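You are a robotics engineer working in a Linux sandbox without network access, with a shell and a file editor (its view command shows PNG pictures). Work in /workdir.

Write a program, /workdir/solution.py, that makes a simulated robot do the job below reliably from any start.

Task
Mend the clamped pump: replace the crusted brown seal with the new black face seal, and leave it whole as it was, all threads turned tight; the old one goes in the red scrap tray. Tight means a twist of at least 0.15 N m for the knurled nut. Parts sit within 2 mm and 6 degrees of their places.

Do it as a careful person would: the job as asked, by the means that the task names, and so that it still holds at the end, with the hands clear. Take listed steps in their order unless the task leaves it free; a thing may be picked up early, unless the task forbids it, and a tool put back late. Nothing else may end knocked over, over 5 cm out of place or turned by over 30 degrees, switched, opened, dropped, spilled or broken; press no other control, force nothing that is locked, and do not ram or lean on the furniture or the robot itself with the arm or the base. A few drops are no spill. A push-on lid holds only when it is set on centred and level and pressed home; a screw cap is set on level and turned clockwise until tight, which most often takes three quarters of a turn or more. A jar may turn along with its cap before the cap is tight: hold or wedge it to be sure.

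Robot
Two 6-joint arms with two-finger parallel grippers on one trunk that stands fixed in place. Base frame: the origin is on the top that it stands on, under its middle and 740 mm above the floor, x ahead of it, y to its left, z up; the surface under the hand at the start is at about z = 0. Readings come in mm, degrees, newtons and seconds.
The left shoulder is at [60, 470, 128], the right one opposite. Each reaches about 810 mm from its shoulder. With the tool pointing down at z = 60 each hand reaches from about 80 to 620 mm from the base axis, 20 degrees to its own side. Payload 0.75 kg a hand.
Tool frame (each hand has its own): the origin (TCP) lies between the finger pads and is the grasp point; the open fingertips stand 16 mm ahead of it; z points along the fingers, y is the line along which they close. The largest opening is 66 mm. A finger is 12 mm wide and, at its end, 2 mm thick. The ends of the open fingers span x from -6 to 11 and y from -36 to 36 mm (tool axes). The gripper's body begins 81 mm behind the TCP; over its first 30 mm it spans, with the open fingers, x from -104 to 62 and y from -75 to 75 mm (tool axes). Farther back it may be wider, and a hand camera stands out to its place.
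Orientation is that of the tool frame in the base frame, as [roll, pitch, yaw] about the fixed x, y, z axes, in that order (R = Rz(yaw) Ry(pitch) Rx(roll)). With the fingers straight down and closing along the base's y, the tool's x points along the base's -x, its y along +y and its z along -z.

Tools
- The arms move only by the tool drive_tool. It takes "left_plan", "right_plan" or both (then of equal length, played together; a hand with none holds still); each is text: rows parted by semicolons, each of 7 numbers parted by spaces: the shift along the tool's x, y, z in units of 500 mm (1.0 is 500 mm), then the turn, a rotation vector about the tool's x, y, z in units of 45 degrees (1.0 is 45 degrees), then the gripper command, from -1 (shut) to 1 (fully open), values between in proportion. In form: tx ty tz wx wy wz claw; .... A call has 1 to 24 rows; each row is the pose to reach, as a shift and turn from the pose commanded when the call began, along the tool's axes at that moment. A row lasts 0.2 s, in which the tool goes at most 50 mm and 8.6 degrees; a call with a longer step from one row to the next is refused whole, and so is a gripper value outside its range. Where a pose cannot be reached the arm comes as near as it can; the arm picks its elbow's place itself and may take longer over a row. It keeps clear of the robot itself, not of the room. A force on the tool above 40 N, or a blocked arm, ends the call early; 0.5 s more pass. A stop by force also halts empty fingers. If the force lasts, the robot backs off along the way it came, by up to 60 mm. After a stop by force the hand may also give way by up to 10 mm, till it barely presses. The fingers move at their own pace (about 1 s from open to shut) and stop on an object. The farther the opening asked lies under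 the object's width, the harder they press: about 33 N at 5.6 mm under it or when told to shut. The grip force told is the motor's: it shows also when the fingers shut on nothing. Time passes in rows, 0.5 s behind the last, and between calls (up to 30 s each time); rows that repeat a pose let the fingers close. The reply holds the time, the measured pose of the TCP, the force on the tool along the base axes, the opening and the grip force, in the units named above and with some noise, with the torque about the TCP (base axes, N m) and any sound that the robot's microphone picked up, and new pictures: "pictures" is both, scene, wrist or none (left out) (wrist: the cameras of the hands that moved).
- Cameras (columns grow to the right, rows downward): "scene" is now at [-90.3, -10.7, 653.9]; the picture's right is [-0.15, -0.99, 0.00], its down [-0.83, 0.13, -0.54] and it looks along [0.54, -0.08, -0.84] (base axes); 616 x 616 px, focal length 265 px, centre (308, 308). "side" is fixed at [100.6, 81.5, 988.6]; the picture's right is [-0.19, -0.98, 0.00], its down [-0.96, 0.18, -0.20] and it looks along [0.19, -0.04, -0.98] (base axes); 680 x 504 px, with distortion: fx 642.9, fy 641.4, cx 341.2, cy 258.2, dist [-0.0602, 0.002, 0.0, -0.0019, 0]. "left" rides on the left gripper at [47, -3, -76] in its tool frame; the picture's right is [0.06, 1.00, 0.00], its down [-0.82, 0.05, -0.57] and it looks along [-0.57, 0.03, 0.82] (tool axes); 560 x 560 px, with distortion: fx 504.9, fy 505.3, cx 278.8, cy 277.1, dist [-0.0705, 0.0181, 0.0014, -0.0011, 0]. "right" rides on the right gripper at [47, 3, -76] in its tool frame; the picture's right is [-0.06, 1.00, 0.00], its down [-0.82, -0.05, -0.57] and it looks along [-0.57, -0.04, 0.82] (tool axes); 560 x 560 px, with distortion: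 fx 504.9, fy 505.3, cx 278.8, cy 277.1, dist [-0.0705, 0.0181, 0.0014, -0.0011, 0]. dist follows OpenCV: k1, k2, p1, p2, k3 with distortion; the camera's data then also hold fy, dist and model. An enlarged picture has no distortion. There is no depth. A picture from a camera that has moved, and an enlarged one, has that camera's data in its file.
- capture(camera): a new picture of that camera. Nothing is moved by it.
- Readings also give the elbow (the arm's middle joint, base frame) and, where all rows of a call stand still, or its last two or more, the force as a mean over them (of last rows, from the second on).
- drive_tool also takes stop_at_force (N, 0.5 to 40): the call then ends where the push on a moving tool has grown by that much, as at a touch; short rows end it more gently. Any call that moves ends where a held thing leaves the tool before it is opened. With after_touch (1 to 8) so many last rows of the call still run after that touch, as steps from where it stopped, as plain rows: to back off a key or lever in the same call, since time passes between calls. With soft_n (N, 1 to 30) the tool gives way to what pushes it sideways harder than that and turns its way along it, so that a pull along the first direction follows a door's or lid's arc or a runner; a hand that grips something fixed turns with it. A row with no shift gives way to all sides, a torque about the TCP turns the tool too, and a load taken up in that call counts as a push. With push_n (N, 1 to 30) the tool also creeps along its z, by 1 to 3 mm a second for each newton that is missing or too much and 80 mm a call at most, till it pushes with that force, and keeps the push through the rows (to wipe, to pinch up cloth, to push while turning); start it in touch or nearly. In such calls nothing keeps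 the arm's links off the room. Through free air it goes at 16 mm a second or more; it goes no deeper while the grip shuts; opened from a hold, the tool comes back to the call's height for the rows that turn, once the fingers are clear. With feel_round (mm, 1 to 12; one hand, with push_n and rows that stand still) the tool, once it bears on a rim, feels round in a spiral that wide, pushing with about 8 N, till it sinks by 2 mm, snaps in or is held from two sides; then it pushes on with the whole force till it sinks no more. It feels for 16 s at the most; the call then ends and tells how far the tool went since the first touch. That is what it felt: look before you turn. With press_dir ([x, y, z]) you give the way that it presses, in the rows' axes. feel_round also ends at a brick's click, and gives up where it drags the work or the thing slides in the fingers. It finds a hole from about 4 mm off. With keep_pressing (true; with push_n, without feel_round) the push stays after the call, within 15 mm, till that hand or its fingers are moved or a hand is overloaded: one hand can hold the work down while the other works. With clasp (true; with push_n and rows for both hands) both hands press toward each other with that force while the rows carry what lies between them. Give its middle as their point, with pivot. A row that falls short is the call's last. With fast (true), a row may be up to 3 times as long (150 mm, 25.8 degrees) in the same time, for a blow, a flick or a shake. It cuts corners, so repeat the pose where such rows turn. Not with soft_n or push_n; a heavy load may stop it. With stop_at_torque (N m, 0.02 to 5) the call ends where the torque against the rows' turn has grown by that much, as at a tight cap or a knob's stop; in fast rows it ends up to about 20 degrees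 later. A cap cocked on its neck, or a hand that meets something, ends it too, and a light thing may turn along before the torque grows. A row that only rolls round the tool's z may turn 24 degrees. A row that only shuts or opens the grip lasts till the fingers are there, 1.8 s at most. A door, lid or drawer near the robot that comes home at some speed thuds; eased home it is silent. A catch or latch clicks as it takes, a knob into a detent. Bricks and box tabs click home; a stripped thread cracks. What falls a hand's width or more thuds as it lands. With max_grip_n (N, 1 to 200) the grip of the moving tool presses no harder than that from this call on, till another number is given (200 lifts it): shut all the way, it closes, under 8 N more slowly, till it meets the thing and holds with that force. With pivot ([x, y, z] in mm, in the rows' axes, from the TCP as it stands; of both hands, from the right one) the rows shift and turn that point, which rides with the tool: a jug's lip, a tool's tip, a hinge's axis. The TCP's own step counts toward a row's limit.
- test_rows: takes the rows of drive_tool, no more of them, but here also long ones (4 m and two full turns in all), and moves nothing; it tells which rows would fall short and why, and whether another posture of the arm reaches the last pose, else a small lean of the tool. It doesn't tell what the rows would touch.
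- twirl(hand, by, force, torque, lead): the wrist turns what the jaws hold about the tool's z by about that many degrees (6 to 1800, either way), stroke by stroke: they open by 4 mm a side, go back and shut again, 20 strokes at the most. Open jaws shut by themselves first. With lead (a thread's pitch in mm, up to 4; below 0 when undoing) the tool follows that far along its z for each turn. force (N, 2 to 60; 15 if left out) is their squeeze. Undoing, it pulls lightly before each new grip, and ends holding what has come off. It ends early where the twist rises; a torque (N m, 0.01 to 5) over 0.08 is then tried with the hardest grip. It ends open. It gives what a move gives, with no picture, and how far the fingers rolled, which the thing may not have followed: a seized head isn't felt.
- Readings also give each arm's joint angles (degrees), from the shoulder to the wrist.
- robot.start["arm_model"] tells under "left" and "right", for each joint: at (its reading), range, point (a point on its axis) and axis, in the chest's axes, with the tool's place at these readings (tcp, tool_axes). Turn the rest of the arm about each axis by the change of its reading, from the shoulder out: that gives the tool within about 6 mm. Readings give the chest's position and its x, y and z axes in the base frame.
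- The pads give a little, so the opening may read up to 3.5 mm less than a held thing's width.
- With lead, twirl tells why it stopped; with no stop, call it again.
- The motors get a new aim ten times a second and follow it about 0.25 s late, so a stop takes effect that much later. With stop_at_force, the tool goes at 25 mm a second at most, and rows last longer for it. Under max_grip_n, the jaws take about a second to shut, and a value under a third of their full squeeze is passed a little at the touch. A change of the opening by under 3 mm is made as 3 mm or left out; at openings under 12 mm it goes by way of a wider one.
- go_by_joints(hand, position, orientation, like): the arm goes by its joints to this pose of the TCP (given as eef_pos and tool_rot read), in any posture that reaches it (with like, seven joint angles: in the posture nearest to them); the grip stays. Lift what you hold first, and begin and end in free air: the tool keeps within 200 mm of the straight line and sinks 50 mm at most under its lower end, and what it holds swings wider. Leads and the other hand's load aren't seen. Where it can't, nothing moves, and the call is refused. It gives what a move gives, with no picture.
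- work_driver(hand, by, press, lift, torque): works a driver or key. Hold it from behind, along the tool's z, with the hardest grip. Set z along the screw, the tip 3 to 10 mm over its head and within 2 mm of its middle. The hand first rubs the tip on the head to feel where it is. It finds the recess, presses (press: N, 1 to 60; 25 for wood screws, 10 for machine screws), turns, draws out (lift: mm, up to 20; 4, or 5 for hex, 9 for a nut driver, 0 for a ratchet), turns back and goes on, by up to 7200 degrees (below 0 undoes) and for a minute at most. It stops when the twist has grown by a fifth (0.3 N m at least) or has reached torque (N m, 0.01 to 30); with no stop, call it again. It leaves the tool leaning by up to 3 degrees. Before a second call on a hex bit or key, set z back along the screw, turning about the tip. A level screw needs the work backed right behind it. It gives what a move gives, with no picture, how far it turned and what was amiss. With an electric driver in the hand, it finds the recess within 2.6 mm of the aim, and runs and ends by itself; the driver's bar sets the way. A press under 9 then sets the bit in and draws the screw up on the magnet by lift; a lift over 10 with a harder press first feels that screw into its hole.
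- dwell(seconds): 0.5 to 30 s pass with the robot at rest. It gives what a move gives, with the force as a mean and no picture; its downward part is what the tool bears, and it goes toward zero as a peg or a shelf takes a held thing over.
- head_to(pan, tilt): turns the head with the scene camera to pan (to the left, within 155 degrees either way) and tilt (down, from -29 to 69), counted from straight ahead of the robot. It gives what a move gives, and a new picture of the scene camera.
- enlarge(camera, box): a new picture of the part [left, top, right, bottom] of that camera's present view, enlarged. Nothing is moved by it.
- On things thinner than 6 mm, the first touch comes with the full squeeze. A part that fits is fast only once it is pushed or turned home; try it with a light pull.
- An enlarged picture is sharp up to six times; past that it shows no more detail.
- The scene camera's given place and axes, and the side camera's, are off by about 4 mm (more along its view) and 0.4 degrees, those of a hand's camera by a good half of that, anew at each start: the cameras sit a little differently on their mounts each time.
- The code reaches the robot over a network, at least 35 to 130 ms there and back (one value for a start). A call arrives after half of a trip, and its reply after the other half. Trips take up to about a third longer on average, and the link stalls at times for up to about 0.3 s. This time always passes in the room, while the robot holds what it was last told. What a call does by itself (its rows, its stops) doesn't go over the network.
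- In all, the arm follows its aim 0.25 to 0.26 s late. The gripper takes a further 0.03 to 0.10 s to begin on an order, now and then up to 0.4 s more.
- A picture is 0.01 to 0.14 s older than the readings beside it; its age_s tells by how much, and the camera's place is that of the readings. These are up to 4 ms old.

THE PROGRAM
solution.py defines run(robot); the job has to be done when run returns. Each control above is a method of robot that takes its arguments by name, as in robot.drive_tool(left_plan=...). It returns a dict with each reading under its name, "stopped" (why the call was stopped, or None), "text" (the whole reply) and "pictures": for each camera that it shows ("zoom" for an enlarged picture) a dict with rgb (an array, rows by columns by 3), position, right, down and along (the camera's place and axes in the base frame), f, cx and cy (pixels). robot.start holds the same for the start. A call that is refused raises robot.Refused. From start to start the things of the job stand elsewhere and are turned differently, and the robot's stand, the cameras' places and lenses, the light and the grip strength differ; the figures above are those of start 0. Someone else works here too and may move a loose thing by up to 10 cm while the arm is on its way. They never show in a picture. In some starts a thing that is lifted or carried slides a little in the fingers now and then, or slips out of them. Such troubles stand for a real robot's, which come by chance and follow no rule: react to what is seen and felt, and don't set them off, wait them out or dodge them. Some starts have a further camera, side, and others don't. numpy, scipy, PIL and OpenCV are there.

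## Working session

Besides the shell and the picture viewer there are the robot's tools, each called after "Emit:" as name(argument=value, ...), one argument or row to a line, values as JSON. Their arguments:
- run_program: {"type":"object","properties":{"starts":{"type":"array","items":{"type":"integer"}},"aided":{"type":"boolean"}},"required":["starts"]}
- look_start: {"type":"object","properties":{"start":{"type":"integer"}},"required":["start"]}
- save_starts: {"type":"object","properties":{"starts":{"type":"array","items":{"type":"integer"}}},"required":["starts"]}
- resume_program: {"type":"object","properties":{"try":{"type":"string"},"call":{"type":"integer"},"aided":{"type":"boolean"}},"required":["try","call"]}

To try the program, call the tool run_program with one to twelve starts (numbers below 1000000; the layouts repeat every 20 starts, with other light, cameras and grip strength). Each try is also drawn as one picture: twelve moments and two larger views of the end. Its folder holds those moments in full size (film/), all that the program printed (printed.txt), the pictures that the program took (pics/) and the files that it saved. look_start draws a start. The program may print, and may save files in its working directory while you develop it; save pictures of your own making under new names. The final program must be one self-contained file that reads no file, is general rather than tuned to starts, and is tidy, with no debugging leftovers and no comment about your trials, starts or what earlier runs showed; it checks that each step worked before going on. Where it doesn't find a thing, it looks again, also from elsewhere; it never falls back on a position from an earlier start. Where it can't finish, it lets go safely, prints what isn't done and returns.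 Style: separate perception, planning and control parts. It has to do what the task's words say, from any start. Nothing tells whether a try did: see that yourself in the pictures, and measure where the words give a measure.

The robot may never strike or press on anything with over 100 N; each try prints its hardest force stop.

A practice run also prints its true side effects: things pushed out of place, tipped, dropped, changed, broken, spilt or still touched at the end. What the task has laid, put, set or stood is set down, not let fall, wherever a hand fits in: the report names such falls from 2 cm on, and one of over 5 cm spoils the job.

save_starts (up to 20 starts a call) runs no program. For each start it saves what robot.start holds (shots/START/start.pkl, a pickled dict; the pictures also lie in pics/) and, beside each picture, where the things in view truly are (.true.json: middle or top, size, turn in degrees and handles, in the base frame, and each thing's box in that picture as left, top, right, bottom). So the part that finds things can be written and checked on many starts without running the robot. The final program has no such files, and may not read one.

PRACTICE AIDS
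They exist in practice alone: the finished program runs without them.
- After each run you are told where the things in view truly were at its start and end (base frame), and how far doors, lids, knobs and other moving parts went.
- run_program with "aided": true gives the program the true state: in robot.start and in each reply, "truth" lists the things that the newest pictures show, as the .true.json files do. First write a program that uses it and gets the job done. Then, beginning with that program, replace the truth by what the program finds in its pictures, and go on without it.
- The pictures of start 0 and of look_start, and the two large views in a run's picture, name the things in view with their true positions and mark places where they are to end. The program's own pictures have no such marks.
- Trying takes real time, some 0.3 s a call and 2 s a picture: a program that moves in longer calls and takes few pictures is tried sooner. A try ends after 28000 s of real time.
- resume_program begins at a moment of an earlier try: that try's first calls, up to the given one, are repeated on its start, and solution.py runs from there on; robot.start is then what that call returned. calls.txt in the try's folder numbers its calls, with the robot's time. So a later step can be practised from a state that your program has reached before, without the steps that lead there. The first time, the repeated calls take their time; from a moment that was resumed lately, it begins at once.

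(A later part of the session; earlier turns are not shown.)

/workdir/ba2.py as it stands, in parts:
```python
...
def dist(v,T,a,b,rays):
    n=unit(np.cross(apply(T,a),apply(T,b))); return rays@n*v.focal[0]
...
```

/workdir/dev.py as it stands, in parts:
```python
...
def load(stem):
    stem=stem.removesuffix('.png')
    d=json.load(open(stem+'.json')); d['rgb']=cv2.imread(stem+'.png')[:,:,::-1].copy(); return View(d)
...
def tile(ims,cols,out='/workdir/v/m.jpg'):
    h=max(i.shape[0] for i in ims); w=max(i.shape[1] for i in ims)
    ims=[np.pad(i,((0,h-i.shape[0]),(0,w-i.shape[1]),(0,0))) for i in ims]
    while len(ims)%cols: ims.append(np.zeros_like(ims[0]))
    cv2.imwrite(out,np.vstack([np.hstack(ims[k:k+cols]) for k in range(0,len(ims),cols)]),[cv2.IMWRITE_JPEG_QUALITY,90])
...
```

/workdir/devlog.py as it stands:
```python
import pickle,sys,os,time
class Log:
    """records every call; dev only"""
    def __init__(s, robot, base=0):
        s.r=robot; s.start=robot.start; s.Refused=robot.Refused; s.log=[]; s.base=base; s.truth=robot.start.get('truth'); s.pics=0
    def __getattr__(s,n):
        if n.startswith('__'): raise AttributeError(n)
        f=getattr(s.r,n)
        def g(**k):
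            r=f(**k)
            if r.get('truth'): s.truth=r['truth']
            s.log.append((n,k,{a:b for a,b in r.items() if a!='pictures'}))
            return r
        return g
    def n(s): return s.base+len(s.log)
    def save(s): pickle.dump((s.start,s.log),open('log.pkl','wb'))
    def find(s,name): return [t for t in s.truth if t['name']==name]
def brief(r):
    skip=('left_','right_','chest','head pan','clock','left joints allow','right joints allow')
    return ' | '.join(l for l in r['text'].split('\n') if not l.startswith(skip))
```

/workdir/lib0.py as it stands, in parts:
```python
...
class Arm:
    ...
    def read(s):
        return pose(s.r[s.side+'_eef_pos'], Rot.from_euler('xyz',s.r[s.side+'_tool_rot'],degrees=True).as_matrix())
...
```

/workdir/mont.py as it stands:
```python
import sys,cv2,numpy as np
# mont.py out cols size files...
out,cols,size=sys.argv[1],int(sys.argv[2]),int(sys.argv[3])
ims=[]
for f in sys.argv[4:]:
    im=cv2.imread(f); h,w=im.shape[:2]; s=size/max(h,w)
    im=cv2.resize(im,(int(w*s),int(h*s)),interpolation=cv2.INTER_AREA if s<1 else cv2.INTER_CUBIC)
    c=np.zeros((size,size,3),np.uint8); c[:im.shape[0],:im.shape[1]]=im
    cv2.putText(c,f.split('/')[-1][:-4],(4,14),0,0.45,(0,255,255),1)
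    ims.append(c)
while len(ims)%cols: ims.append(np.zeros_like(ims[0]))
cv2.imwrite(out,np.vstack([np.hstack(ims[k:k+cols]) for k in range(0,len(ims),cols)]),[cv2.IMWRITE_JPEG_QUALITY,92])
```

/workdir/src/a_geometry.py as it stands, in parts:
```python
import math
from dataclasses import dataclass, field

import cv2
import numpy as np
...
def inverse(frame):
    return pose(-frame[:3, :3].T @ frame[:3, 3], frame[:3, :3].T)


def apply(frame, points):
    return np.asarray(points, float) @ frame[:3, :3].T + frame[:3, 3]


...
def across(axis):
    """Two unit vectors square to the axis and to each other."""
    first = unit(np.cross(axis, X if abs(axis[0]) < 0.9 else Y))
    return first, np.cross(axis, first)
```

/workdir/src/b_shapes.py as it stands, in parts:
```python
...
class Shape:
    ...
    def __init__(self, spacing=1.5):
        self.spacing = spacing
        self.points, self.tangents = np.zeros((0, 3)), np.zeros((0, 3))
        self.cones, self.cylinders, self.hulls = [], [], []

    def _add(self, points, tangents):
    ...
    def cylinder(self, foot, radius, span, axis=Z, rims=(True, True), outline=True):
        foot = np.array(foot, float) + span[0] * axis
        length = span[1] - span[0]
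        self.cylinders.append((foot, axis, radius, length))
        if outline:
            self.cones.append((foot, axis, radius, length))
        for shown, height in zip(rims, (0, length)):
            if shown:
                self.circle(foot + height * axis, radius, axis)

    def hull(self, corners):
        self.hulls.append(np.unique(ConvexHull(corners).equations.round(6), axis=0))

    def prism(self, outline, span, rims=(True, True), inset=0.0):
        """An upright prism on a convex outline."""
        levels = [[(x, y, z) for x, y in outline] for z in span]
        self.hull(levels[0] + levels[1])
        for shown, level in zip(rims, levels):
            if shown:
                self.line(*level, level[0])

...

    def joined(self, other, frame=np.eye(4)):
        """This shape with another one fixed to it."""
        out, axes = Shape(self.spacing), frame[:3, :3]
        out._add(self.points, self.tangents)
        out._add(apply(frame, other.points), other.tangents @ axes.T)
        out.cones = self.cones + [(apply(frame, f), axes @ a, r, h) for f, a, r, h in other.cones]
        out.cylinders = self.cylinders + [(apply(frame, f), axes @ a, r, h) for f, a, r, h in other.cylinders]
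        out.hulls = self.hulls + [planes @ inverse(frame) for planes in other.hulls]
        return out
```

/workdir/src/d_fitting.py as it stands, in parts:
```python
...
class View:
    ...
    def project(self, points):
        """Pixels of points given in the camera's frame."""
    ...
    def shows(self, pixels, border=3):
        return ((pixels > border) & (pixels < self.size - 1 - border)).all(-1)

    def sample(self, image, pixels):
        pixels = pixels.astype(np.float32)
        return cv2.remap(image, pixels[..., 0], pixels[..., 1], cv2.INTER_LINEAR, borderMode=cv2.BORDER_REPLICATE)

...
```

```bash
cd /workdir; for r in 010 014; do echo "=== $r"; sed -n '/^def main/,$p' runs/${r}_start4/solution.py; done | cut -c1-260; cat runs/014_start4/printed.txt | cut -c1-200; python3 -c "
import pickle
s=pickle.load(open('shots/0/start.pkl','rb'))
print({k:v for k,v in s.items() if k not in ('pictures','text','truth')})
"
```

```text
=== 010
def main(robot,link):
    c=robot.find('pump housing')[0]['centre']; place=upright(c[0]+13,c[1])
    A=Arm(link,'left' if c[1]>=0 else 'right'); B=Arm(link,'right' if c[1]>=0 else 'left'); sg=1 if c[1]>=0 else -1
    A.anchor(); B.anchor()
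    B.move(B.postures(tips([260,-sg*380,250]))[0])
    fingers(A,link.picture(A.side))
    A.move(A.postures(tips(apply(place,[-25,sg*15,175])))[0])
    fix(A,place,WHOLE,True)
    BODY=PUMP.joined(HOUSING,upright(0,0,74))
    A.grip(30); spots=[]
    for y in (sg*46,-sg*46):
        g=tips(apply(place,[0,y,145])); A.move(g); fix(A,place,BODY); z=112
        g=tips(apply(place,[0,y,140])); A.settle(g)
        roll(A,150-A.joints()[5]); yaw=yaw_of(A.pose())-180; zs=[]
        for k in range(8):
            g=tips(apply(place,[0,y,z+4]),yaw); A.move(g,step=8); ok=A.settle(g,within=.8,height=1.5); d0=difference(A.pose(),g)
            A.grip(0,max_grip_n=20)
            r=roll(A,-300)
            if k==7: break
            A.grip(30)
            v,f=fix(A,place,BODY); n,f=seepart(A,NUT,place@upright(0,y,z+1),v=v); n=inverse(place)@n
            z=n[2,3]; zs.append(z)
            roll(A,300)
        print(np.array(zs))
        A.move(shifted(A.pose(),30*Z),step=8); print(A.width(),tr(robot,'knurled nut'))
        g=tips(apply(place,[0,y,160])); A.move(A.postures(g)[0]); link.picture(A.side)
        spot=apply(place,[-30 if y*sg>0 else 20,sg*130,0]); spots.append(spot)
        A.move(tips(spot+160*Z)); A.move(tips(spot+20*Z)); A.settle(tips(spot+10*Z)); link.picture(A.side)
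        A.move(tips(spot+4*Z),step=3); print(A.pose()[:3,3],A.reading('force')); A.grip(36); A.move(tips(spot+30*Z),step=8); link.picture(A.side)
        print(seepart(A,NUT,upright(*spot))[0][:3,3],tr(robot,'knurled nut'))
        A.move(tips(spot+160*Z)); A.grip(30)
    A.grip(44); A.move(tips(apply(place,[0,0,160]))); fix(A,place,BODY,tag='h'); g=tips(apply(place,[0,0,116])); A.settle(tips(apply(place,[0,0,145]))); A.move(g,step=8); A.settle(g)
    print(A.grip(0,max_grip_n=200)); link.picture(A.side)
    for dz in (5,10,20,40,60):
        A.move(shifted(g,dz*Z),step=5); link.picture(A.side); print(dz,difference(A.pose(),g),A.width(),A.reading('force'),tr(robot,'pump housing'),tr(robot,'pump impeller'))
    spot=apply(place,[-130,sg*90,0]); spots.append(spot)
    A.move(tips(spot+180*Z)); A.move(tips(spot+60*Z)); A.settle(tips(spot+48*Z)); A.move(tips(spot+42*Z),step=3); A.grip(44); A.move(tips(spot+90*Z),step=8); link.picture(A.side); print(spot,tr(robot,'pump housing'))
    A.move(tips(spot+170*Z))
    for dx,dy,z,yaw in [(0,0,150,0),(0,0,125,0),(0,0,125,60),(0,0,125,-60),(-30,0,130,0),(30,0,130,0)]:
        A.move(tips(apply(place,[dx,dy,z+15]),yaw)); A.move(tips(apply(place,[dx,dy,z]),yaw)); v,f=fix(A,place,PUMP,tag='i')
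        link.picture(A.side,[140,140,420,420])
    A.move(tips(apply(place,[0,0,150])))
    keep(robot,A,B,place=place,spots=spots,sg=sg)
=== 014
def main(robot,link):
    (B,A),k=restore(robot,link,'013_start4'); place,spots,sg,s=k['place'],k['spots'],k['sg'],k['s']
    A.move(tips(s+60*Z)); A.grip(40); fingers(A,link.picture(A.side))
    held=pick(A,SEAL,upright(*s),2,34)
    spot=upright(160,40); A.move(tips(s+140*Z)); A.move(tips([200,70,140])); A.move(shifted(spot,20*Z)@inverse(held)@upright(0,0,0,0)); g=spot@inverse(held); A.move(g,step=4); A.grip(34); A.move(shifted(g,40*Z))
    print(tr(robot,'black face seal'))
    A.move(tips([200,70,170])); A.move(tips([200,330,200])); A,B=B,A
    A.move(tips([160,-60,150])); A.move(tips([160,40,80]))
    held=pick(A,SEAL,spot,2,34)
    A.move(tips([170,20,135])); goal=place@upright(0,0,74); at=lambda z: shifted(goal,z*Z)@inverse(held)
    A.move(at(50)); A.move(at(34)); fix(A,place,OPEN,tag='s'); T,f=seepart(A,SEAL,A.pose()@held,[1.5,1.5,1.5,2,2,2]); held=inverse(A.pose())@T
    print(A.settle(at(30))); link.picture(A.side)
    A.move(at(10),step=3); print(difference(A.pose()@held,goal)); lower(A,held,goal,'black face seal',robot,14)
    link.picture(A.side); A.move(A.pose(),learn=False); A.grip(32); A.move(tips(apply(place,[0,0,110])),step=6); T,f=seepart(A,SEAL,goal); print(T[:3,3],f.share,tr(robot,'black face seal'))
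    A.move(tips(apply(place,[0,0,140]))); A.move(tips(spots[3]+140*Z))
    held=pick(A,IMP,upright(*spots[3]),13.3,24)
    A.move(tips(spots[3]+140*Z)); goal=place@upright(0,0,86)
    A.move(at(40)); A.move(at(22)); fix(A,place,OPEN,tag='s'); T,f=seepart(A,IMP,A.pose()@held,[1.5,1.5,1.5,2,2,2]); held=inverse(A.pose())@T
    print(A.settle(at(18))); link.picture(A.side)
    A.move(at(8),step=3); print(difference(A.pose()@held,goal)); lower(A,held,goal,'pump impeller',robot,20)
    link.picture(A.side); A.move(A.pose(),learn=False); A.grip(24); A.move(tips(apply(place,[0,0,120])),step=6); T,f=seepart(A,IMP,goal); print(T[:3,3],f.share,tr(robot,'pump impeller'))
    keep(robot,A,B,place=place,spots=spots,sg=sg,s=s)
fingers [0.72 0.1  5.31 0.06 0.1  0.2 ] 1.0
  seen [330.14  88.86   6.58] -0.0 0.91
  seen [330.32  89.03   7.31] 0.0 0.94
  held 20.6 [-0.78  0.21 18.91] [-0.68  0.26 -0.03 -0.75 -0.48 -0.02] 0.93
[([153.0, 47.0, 6.0], -141.0, 0)]
  seen [152.02  46.11   2.98] -0.1 0.92
  seen [152.17  46.37   2.66] -0.1 0.92
  held 20.6 [-0.2   0.12 18.89] [-0.4  -0.33 -0.25 -0.66 -0.46 -0.04] 0.93
fix s 0.77 378 jump [ 0.04 -0.14 -0.07 -0.04 -0.06  0.01]
True
[ 0.32  0.53 12.51  0.3  -0.13 -0.06]
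   0 lead [1.99 0.66 9.17] part [ 0.36  0.13 11.41  0.32 -0.26  0.02] [3.6, 4.8, 3.3] 20.6 [([286.0, -50.0, 90.0], -141.0, 2)] 
   1 lead [2.39 0.36 7.77] part [-0.01  0.47 10.83  0.39 -0.33  0.04] [0.6, 2.0, 4.1] 20.6 [([285.0, -50.0, 89.0], -141.0, 2)] 
   2 lead [2.39 0.26 6.17] part [-0.02  0.57 10.43  0.41 -0.34  0.04] [0.7, 2.8, 3.9] 20.4 [([285.0, -50.0, 89.0], -141.0, 2)] 
   3 lead [2.39 0.66 5.67] part [-0.    0.21  8.95  0.47 -0.32  0.05] [-0.4, -0.1, 3.3] 20.4 [([285.0, -50.0, 87.0], -141.0, 2)] 
   4 lead [2.29 0.46 4.47] part [ 0.09  0.41  8.15  0.51 -0.34  0.05] [0.3, 1.3, 4.0] 20.4 [([285.0, -50.0, 87.0], -141.0, 2)] 
   5 lead [2.49 0.36 5.17] part [-0.09  0.58  5.47  0.66 -0.37  0.04] [0.9, 2.3, 4.1] 20.4 [([285.0, -50.0, 84.0], -141.0, 2)] 
   6 lead [2.39 0.56 4.87] part [ 0.02  0.43  3.78  0.77 -0.38  0.03] [0.0, 1.9, 3.3] 20.4 [([285.0, -50.0, 82.0], -141.0, 2)] 
   7 lead [2.39 0.56 3.27] part [ 0.01  0.42  3.38  0.76 -0.38  0.03] [-1.4, -2.2, 3.6] 20.4 [([285.0, -50.0, 82.0], -141.0, 2)] 
   8 lead [2.49 0.56 2.77] part [-0.07  0.47  1.9   0.85 -0.4   0.02] [0.0, 2.5, 10.1] 20.4 [([285.0, -50.0, 80.0], -141.0, 2)] 
   9 lead [2.49 0.46 0.87] part [-0.08  0.56  1.8   0.86 -0.4   0.02] [-1.9, -1.7, 9.9] 20.4 [([285.0, -50.0, 80.0], -141.0, 1)] 
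   10 lead [ 2.49  0.46 -0.93] part [-0.08  0.56  1.6   0.87 -0.41  0.02] [1.9, 4.5, 14.5] 20.4 [([285.0, -50.0, 80.0], -141.0, 1)] 
   11 lead [ 2.49  0.56 -2.93] part [-0.04  0.52  1.63  1.06 -0.53  0.02] [2.5, 2.5, 17.3] 20.4 [([285.0, -50.0, 80.0], -141.0, 1)] 
   12 lead [ 2.49  0.46 -4.93] part [-0.03  0.69  1.66  1.25 -0.58  0.  ] [0.6, 1.4, 17.8] 20.4 [([285.0, -50.0, 80.0], -141.0, 1)] 
   13 lead [ 2.49  0.46 -6.93] part [ 0.    0.73  1.68  1.36 -0.66  0.  ] [-0.8, 0.2, 19.7] 20.4 [([285.0, -50.0, 80.0], -142.0, 1)] 
[284.62 -49.58  76.62] 0.8926829268292683 [([285.0, -50.0, 80.0], -141.0, 0)]
  seen [154.4  -59.91  -0.02] 0.2 0.91
  seen [154.58 -59.71   0.35] 0.3 0.9
  held 11.5 [ 0.38  0.09 29.69] [ 0.33  0.57 -0.52 -0.38  0.65  0.03] 0.85
fix s 0.77 385 jump [-0.12  0.19 -0.14  0.   -0.   -0.01]
True
[-0.01 -0.16  7.08 -0.12  0.08  0.05]
   0 lead [ 2.38  1.13 15.08] part [-0.11  0.09  4.79 -0.01  0.05  0.06] [5.0, 9.2, 1.7] 11.5 [([285.0, -50.0, 100.0], -90.0, 0)] 
   1 lead [ 2.38  0.93 13.28] part [-0.06  0.35  4.61  0.08 -0.04  0.06] [2.8, 5.9, 2.1] 11.5 [([285.0, -50.0, 100.0], -90.0, 1)] 
   2 lead [ 2.38  1.03 12.38] part [-0.06  0.26  3.51  0.1  -0.05  0.07] [2.4, 4.7, 1.5] 11.5 [([285.0, -50.0, 99.0], -90.0, 1)] 
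   3 lead [ 2.48  0.93 10.88] part [-0.16  0.4   3.03  0.18 -0.06  0.07] [3.6, 5.4, 2.9] 11.5 [([285.0, -50.0, 98.0], -90.0, 1)] 
   4 lead [2.48 0.93 9.78] part [-0.15  0.4   2.13  0.2  -0.07  0.07] [4.1, 6.4, 8.4] 11.5 [([285.0, -50.0, 98.0], -90.0, 1)] 
   5 lead [2.38 1.03 7.88] part [ 0.01  0.4   2.07  0.36 -0.18  0.07] [5.1, 5.8, 9.1] 11.5 [([285.0, -50.0, 98.0], -90.0, 0)] 
   6 lead [2.38 1.03 5.88] part [ 0.05  0.45  2.09  0.47 -0.28  0.08] [3.0, 4.9, 10.1] 11.5 [([285.0, -50.0, 97.0], -90.0, 0)] 
   7 lead [2.38 1.03 3.98] part [ 0.12  0.6   2.04  0.73 -0.41  0.08] [2.3, 4.5, 11.7] 11.5 [([285.0, -50.0, 97.0], -90.0, 0)] 
   8 lead [2.38 1.13 2.08] part [ 0.17  0.55  1.95  0.85 -0.53  0.08] [2.3, 2.9, 13.1] 11.5 [([285.0, -50.0, 97.0], -90.0, 0)] 
   9 lead [2.38 1.13 0.08] part [ 0.19  0.64  1.98  1.04 -0.58  0.08] [1.4, 2.8, 16.1] 11.5 [([285.0, -50.0, 97.0], -90.0, 0)] 
   10 lead [ 2.38  1.13 -1.82] part [ 0.25  0.74  1.92  1.2  -0.68  0.08] [1.0, 0.7, 17.1] 11.5 [([285.0, -50.0, 97.0], -90.0, 0)] 
   11 lead [ 2.48  1.13 -3.72] part [ 0.2   0.84  1.86  1.4  -0.8   0.09] [1.3, -0.1, 18.0] 11.5 [([285.0, -50.0, 97.0], -90.0, 0)] 
   12 lead [ 2.48  1.13 -5.72] part [ 0.23  0.94  1.88  1.59 -0.85  0.09] [0.4, -0.2, 19.9] 11.5 [([285.0, -50.0, 97.0], -90.0, 0)] 
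   13 lead [ 2.68  1.23 -7.72] part [ 0.07  0.88  1.91  1.66 -0.93  0.1 ] [-2.4, -1.6, 20.7] 11.5 [([285.0, -50.0, 97.0], -90.0, 0)] 
   14 lead [ 2.68  1.43 -9.62] part [ 0.15  0.83  1.85  1.96 -1.08  0.1 ] [-0.7, -0.8, 21.8] 11.5 [([285.0, -50.0, 97.0], -90.0, 0)] 
   15 lead [  2.68   1.43 -11.52] part [ 0.2   0.92  1.8   2.12 -1.19  0.1 ] [-1.2, -1.5, 23.1] 11.5 [([285.0, -50.0, 97.0], -90.0, 0)] 
   16 lead [  2.68   1.53 -12.82] part [ 0.2   0.83  1.1   2.14 -1.2   0.1 ] [-3.3, -5.3, 23.3] 11.5 [([285.0, -50.0, 96.0], -90.0, 0)] heard: snap
   17 lead [  2.78   1.53 -14.72] part [ 0.11  0.87  1.01  2.21 -1.22  0.18] [-1.6, -4.9, 27.7] 11.5 [([285.0, -50.0, 96.0], -90.0, 0)] 
   18 lead [  2.78   1.53 -16.72] part [ 0.15  0.92  1.03  2.32 -1.33  0.19] [-3.6, -5.6, 29.3] 11.5 [([285.0, -50.0, 96.0], -90.0, 0)] 
   19 lead [  2.68   1.63 -18.62] part [ 0.27  0.87  0.95  2.41 -1.37  0.19] [-3.1, -7.4, 32.1] 11.5 [([285.0, -50.0, 96.0], -90.0, 0)] 
[284.6  -50.09  87.53] 0.8814229249011858 [([285.0, -50.0, 96.0], -90.0, 0)]
calls 479
{'stopped': None, 'clock': 0.0, 'left_eef_pos': [321.8, 148.5, 285.9], 'left_tool_rot': [179.4, -0.4, 179.9], 'left_force': [-0.7, -0.2, 0.1], 'left_wrist_torque': [-0.02, 0.01, -0.02], 'left_gripper_width': 65.9, 'left_grasp_force': 0.0, 'left_joint angles': [50.8, 13.5, 0.0, 61.1, 0.0, 106.2, 50.7], 'left_elbow': [141.1, 370.9, 406.2], 'right_eef_pos': [272.8, -99.0, 286.2], 'right_tool_rot': [-179.5, -0.3, -180.0], 'right_force': [-0.3, -0.4, 0.2], 'right_wrist_torque': [-0.02, -0.03, 0.01], 'right_gripper_width': 65.9, 'right_grasp_force': 0.1, 'right_joint angles': [60.1, 16.7, 0.0, 56.3, 0.1, 107.7, 60.1], 'right_elbow': [130.9, -346.1, 398.0], 'chest position': [-0.1, -0.2, 128.0], 'chest axes': [[1.0, -0.0002, 0.0], [0.0002, 1.0, 0.0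], [0.0, 0.0, 1.0]], 'head pan, tilt': [-8.8, 57.2], 'arm_model': {'left': {'at': [50.84, 13.5, 0.0, 61.1, -0.02, 106.17, 50.67], 'range': [[-175.0, 175.0], [-104.0, 70.0], [0.0, 0.0], [2.0, 178.0], [-175.0, 175.0], [-105.0, 126.0], [-175.0, 175.0]], 'point': [[60.0, 470.0, -48.0], [60.0, 470.0, 0.0], [60.0, 470.0, 0.0], [140.8, 370.8, 277.9], [262.5, 221.3, 331.0], [323.4, 146.5, 357.5], [322.5, 147.7, 252.8]], 'axis': [[0.0, 0.0, -1.0], [0.7754, 0.6315, 0.0], [0.0, 0.0, 0.0], [0.7754, 0.6315, 0.0], [-0.6088, 0.7476, -0.2656], [0.7754, 0.6315, 0.0003], [0.0082, -0.0105, 0.9999]], 'slides': [False, False, False, False, False, False, False], 'tcp': [321.8, 148.7, 157.8], 'tool_axes': [[-1.0, 0.0021, 0.0075], [0.0021, 0.9999, 0.0105], [-0.0074, 0.0105, -0.9999]]}, 'right': {'at': [60.15, 16.7, 0.0, 56.28, 0.05, 107.68, 60.11], 'range': [[-175.0, 175.0], [-104.0, 70.0], [0.0, 0.0], [2.0, 178.0], [-175.0, 175.0], [-105.0, 126.0], [-175.0, 175.0]], 'point': [[60.0, -470.0, -48.0], [60.0, -470.0, 0.0], [60.0, -470.0, 0.0], [131.3, -345.7, 270.3], [226.5, -179.9, 328.8], [274.1, -96.9, 358.1], [273.4, -97.9, 253.3]], 'axis': [[0.0, 0.0, 1.0], [-0.8673, 0.4977, 0.0], [0.0, 0.0, 0.0], [-0.8673, 0.4977, 0.0], [0.476, 0.8294, 0.2926], [-0.8675, 0.4975, 0.0009], [-0.0066, -0.0096, -0.9999]], 'slides': [False, False, False, False, False, False, False], 'tcp': [272.9, -98.9, 158.3], 'tool_axes': [[-1.0, -0.0001, 0.0058], [-0.0002, 1.0, -0.0096], [-0.0058, -0.0096, -0.9999]]}}}
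```

```bash
cd /workdir; ls runs/014_start4/film; python3 mont.py v/m.jpg 3 620 $(ls runs/014_start4/film/* | sed -n '2p;5p;7p;9p;11p;13p')
```

```text
00_435s.png
01_459s.png
02_483s.png
03_509s.png
04_536s.png
05_564s.png
06_564s.png
07_594s.png
08_626s.png
09_660s.png
10_695s.png
11_720s.png
```

View /workdir/v/m.jpg

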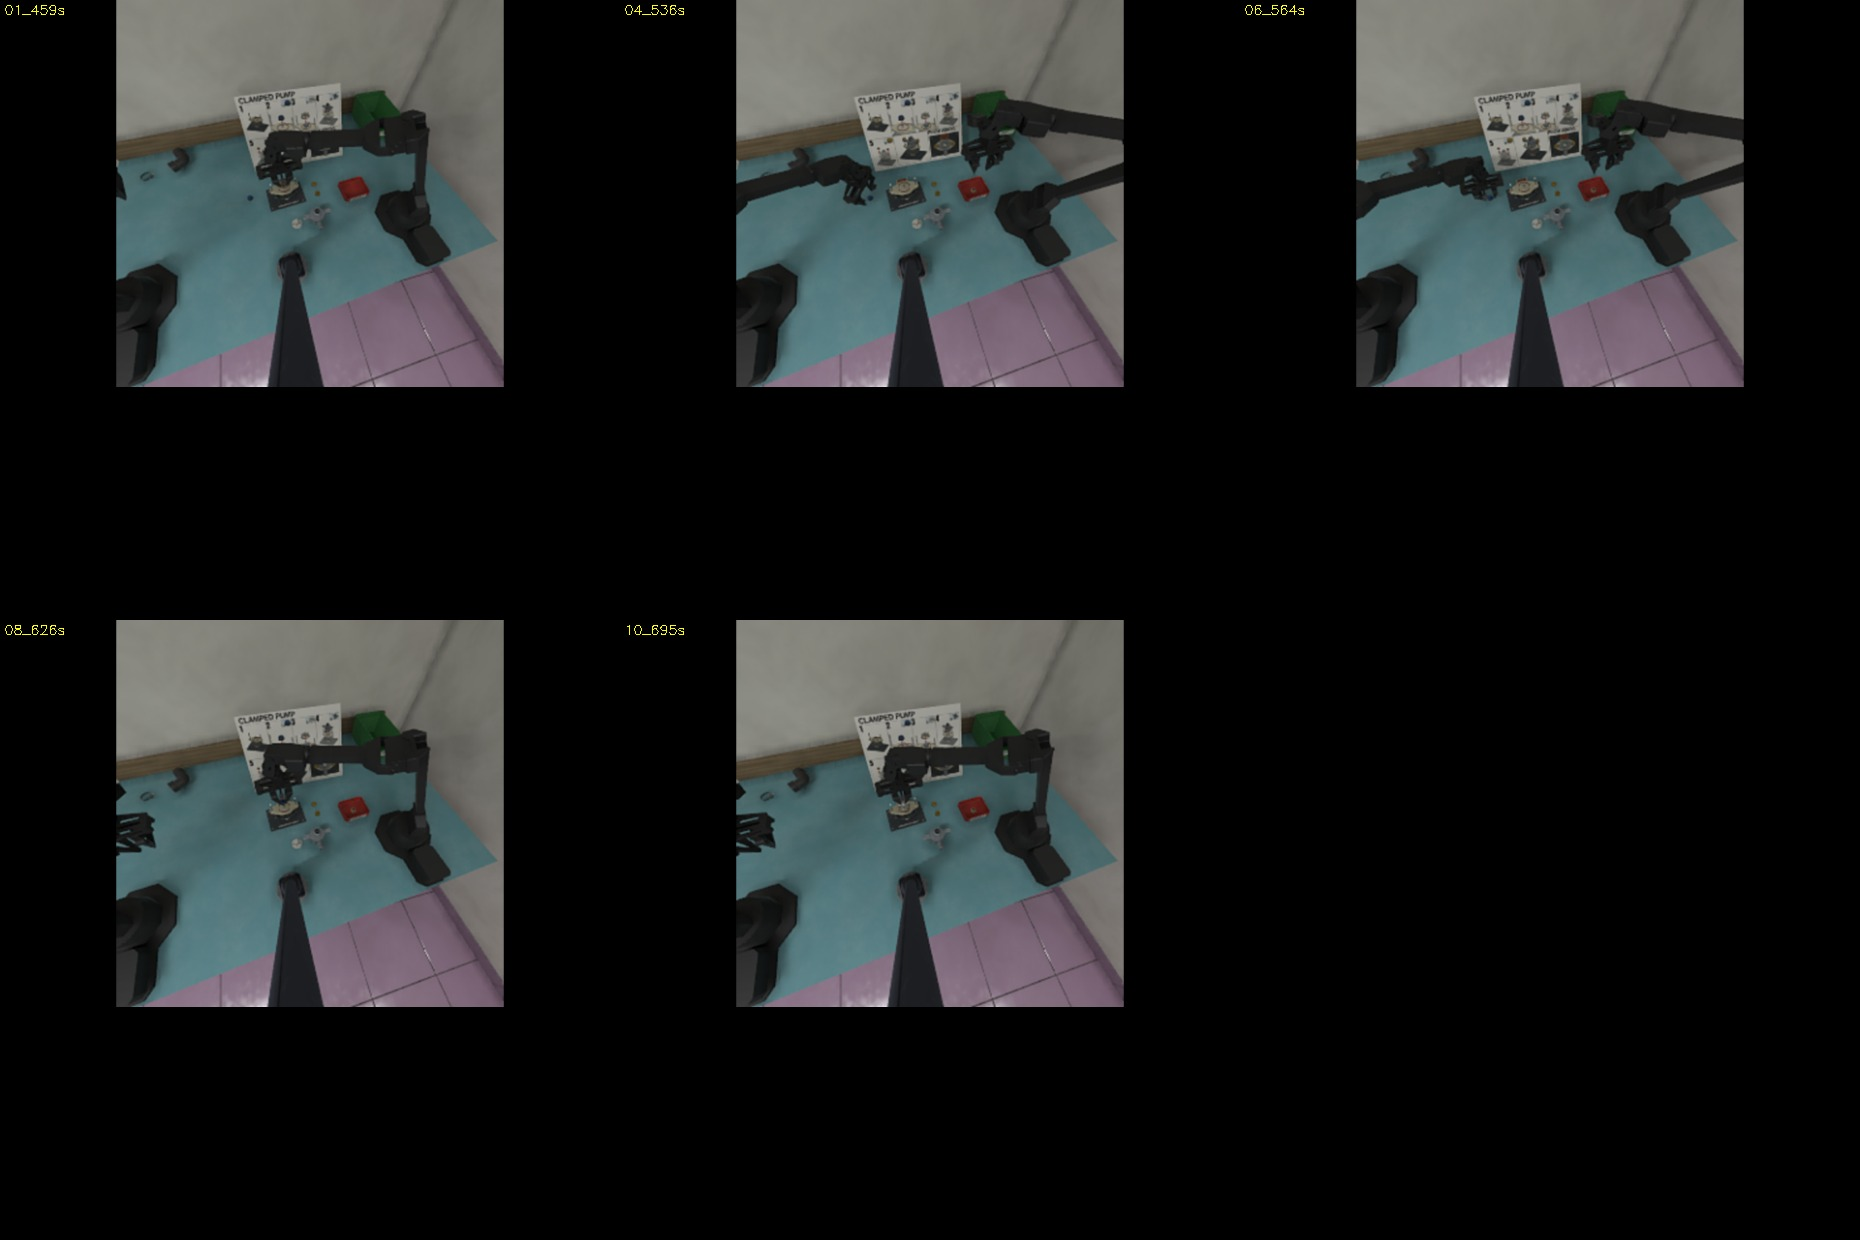

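```bash
cd /workdir; cp -r src src_old; 
python3 - <<'E'
import re
p='src/b_shapes.py'; s=open(p).read()
s=s.replace('''        self.cones, self.cylinders, self.hulls = [], [], []
''','''        self.cones, self.cylinders, self.hulls, self.lumps = [], [], [], []
''')
s=s.replace('''        self.cylinders.append((foot, axis, radius, length))
''','''        self.cylinders.append((foot, axis, radius, length))
        angles, (u, v) = np.radians(np.arange(0, 360, 15))[:, None], across(axis)
        ring = foot + radius * (np.cos(angles) * u + np.sin(angles) * v)
        self.lumps.append(np.vstack([ring, ring + length * axis]))
''')
s=s.replace('''        self.hulls.append(np.unique(ConvexHull(corners).equations.round(6), axis=0))
''','''        self.hulls.append(np.unique(ConvexHull(corners).equations.round(6), axis=0))
        self.lumps.append(np.array(corners, float))
''')
s=s.replace("def prism(self, outline, span, rims=(True, True), inset=0.0):","def prism(self, outline, span, rims=(True, True)):")
s=s.replace('''    def joined(self''','''    @cached_property
    def skin(self):
        """Points all over the solids' surfaces."""
        step, clouds = 1.5 * self.spacing, []
        for corners in self.lumps:
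            for a, b, c in corners[ConvexHull(corners).simplices]:
                shares = np.linspace(0, 1, 2 + int(np.linalg.norm([b - a, c - a, c - b], axis=1).max() / step))
                u, v = (grid[np.add.outer(shares, shares) < 1.001, None] for grid in np.meshgrid(shares, shares))
                clouds.append(a + u * (b - a) + v * (c - a))
        cloud = np.vstack(clouds)
        return cloud[np.unique(np.rint(cloud / step), axis=0, return_index=True)[1]]

    def joined(self''')
s=s.replace('''        return out
''','''        out.lumps = self.lumps + [apply(frame, corners) for corners in other.lumps]
        return out
''')
open(p,'w').write(s)
p='src/a_geometry.py'; s=open(p).read()
s=s.replace("from dataclasses import dataclass, field\n","from dataclasses import dataclass, field\nfrom functools import cached_property, lru_cache\n")
open(p,'w').write(s)
E
cat > t1.py <<'E'
from dev import *
from c_parts import *
CELL=2.; xs=np.arange(-100,700,CELL); ys=np.arange(-600,600,CELL)
G=np.stack([*np.meshgrid(xs,ys,indexing='ij'),np.zeros((len(xs),len(ys)))],-1)
ims=[]
for s in (20,22,25,27,28,29):
    d=f'runs/020_start{s}/pics/'; vs=[load(f) for f in sorted(glob.glob(d+'*scene.png'))[-1:]+sorted(glob.glob(d+'*zoom.png'))[:2]]
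    col=np.zeros(G.shape,np.float32)
    for v in vs:
        px=v.project(apply(inverse(v.reported),G)); ins=v.shows(px); col[ins]=v.sample(cv2.GaussianBlur(v.rgb.astype(np.float32),(0,0),1),px)[ins]
    L=np.log(col+8); ch=L-L.mean(2,keepdims=True); mid=(abs(G[...,1])<300)&(G[...,0]>30)&(G[...,0]<350)
    t=np.median(ch[mid],0); dist=np.linalg.norm(ch-t,axis=2); br=L.mean(2)-np.median(L.mean(2)[mid])
    print(s,np.median(col[mid],0),t,np.percentile(dist[mid],[50,75,85]),np.percentile(br[mid],[10,25,75,95]))
    ims+=[col[::-1,::-1,::-1].astype(np.uint8),cv2.applyColorMap(np.clip(dist*600,0,255).astype(np.uint8),cv2.COLORMAP_JET)[::-1,::-1],np.dstack([np.clip(128+br*128,0,255).astype(np.uint8)]*3)[::-1,::-1]]
tile(ims,3)
E
python3 t1.py
```

```text
20 [ 94.62 129.66 129.37] [-0.2  0.1  0.1] [0.02 0.03 0.04] [-0.55 -0.06  0.04  0.13]
22 [66.85 96.18 98.31] [-0.23  0.11  0.13] [0.02 0.03 0.19] [-0.58 -0.08  0.06  0.12]
25 [70.53 95.7  96.01] [-0.2  0.1  0.1] [0.02 0.18 0.24] [-0.58 -0.14  0.09  0.31]
27 [ 73.88 109.16 117.44] [-0.27  0.1   0.17] [0.02 0.04 0.2 ] [-0.5  -0.1   0.08  0.14]
28 [ 75.71 103.76 107.15] [-0.21  0.09  0.12] [0.02 0.03 0.19] [-0.57 -0.08  0.05  0.12]
29 [ 77.25 103.38 102.37] [-0.18  0.09  0.09] [0.02 0.03 0.04] [-0.55 -0.06  0.05  0.11]
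```

View /workdir/v/m.jpg

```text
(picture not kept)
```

```bash
cd /workdir; ls runs/013_start4/pics | grep png | tail -32 | tr '\n' ' '; ls runs/011_start4/pics | grep png | tail -22| tr '\n' ' '; python3 mont.py v/m.jpg 4 400 $(ls runs/013_start4/pics/*.png | tail -26 | sed -n '2p;3p;4p;5p;6p;8p;18p;20p') $(ls runs/011_start4/pics/*.png | tail -17 | sed -n '2p;3p;4p;5p')
```

```text
328_right.png 333_right.png 345_right.png 347_right.png 349_right.png 357_right.png 362_right.png 363_zoom.png 367_right.png 368_zoom.png 372_right.png 374_zoom.png 378_right.png 379_zoom.png 382_left.png 384_left.png 387_left.png 388_zoom.png 390_left.png 391_zoom.png 394_left.png 395_zoom.png 397_left.png 398_zoom.png 400_left.png 401_zoom.png 249_right.png 255_right.png 271_right.png 273_right.png 284_right.png 289_right.png 290_zoom.png 295_right.png 296_zoom.png 300_right.png 301_zoom.png 305_right.png 306_zoom.png 311_right.png 312_zoom.png 316_right.png 317_zoom.png 
```

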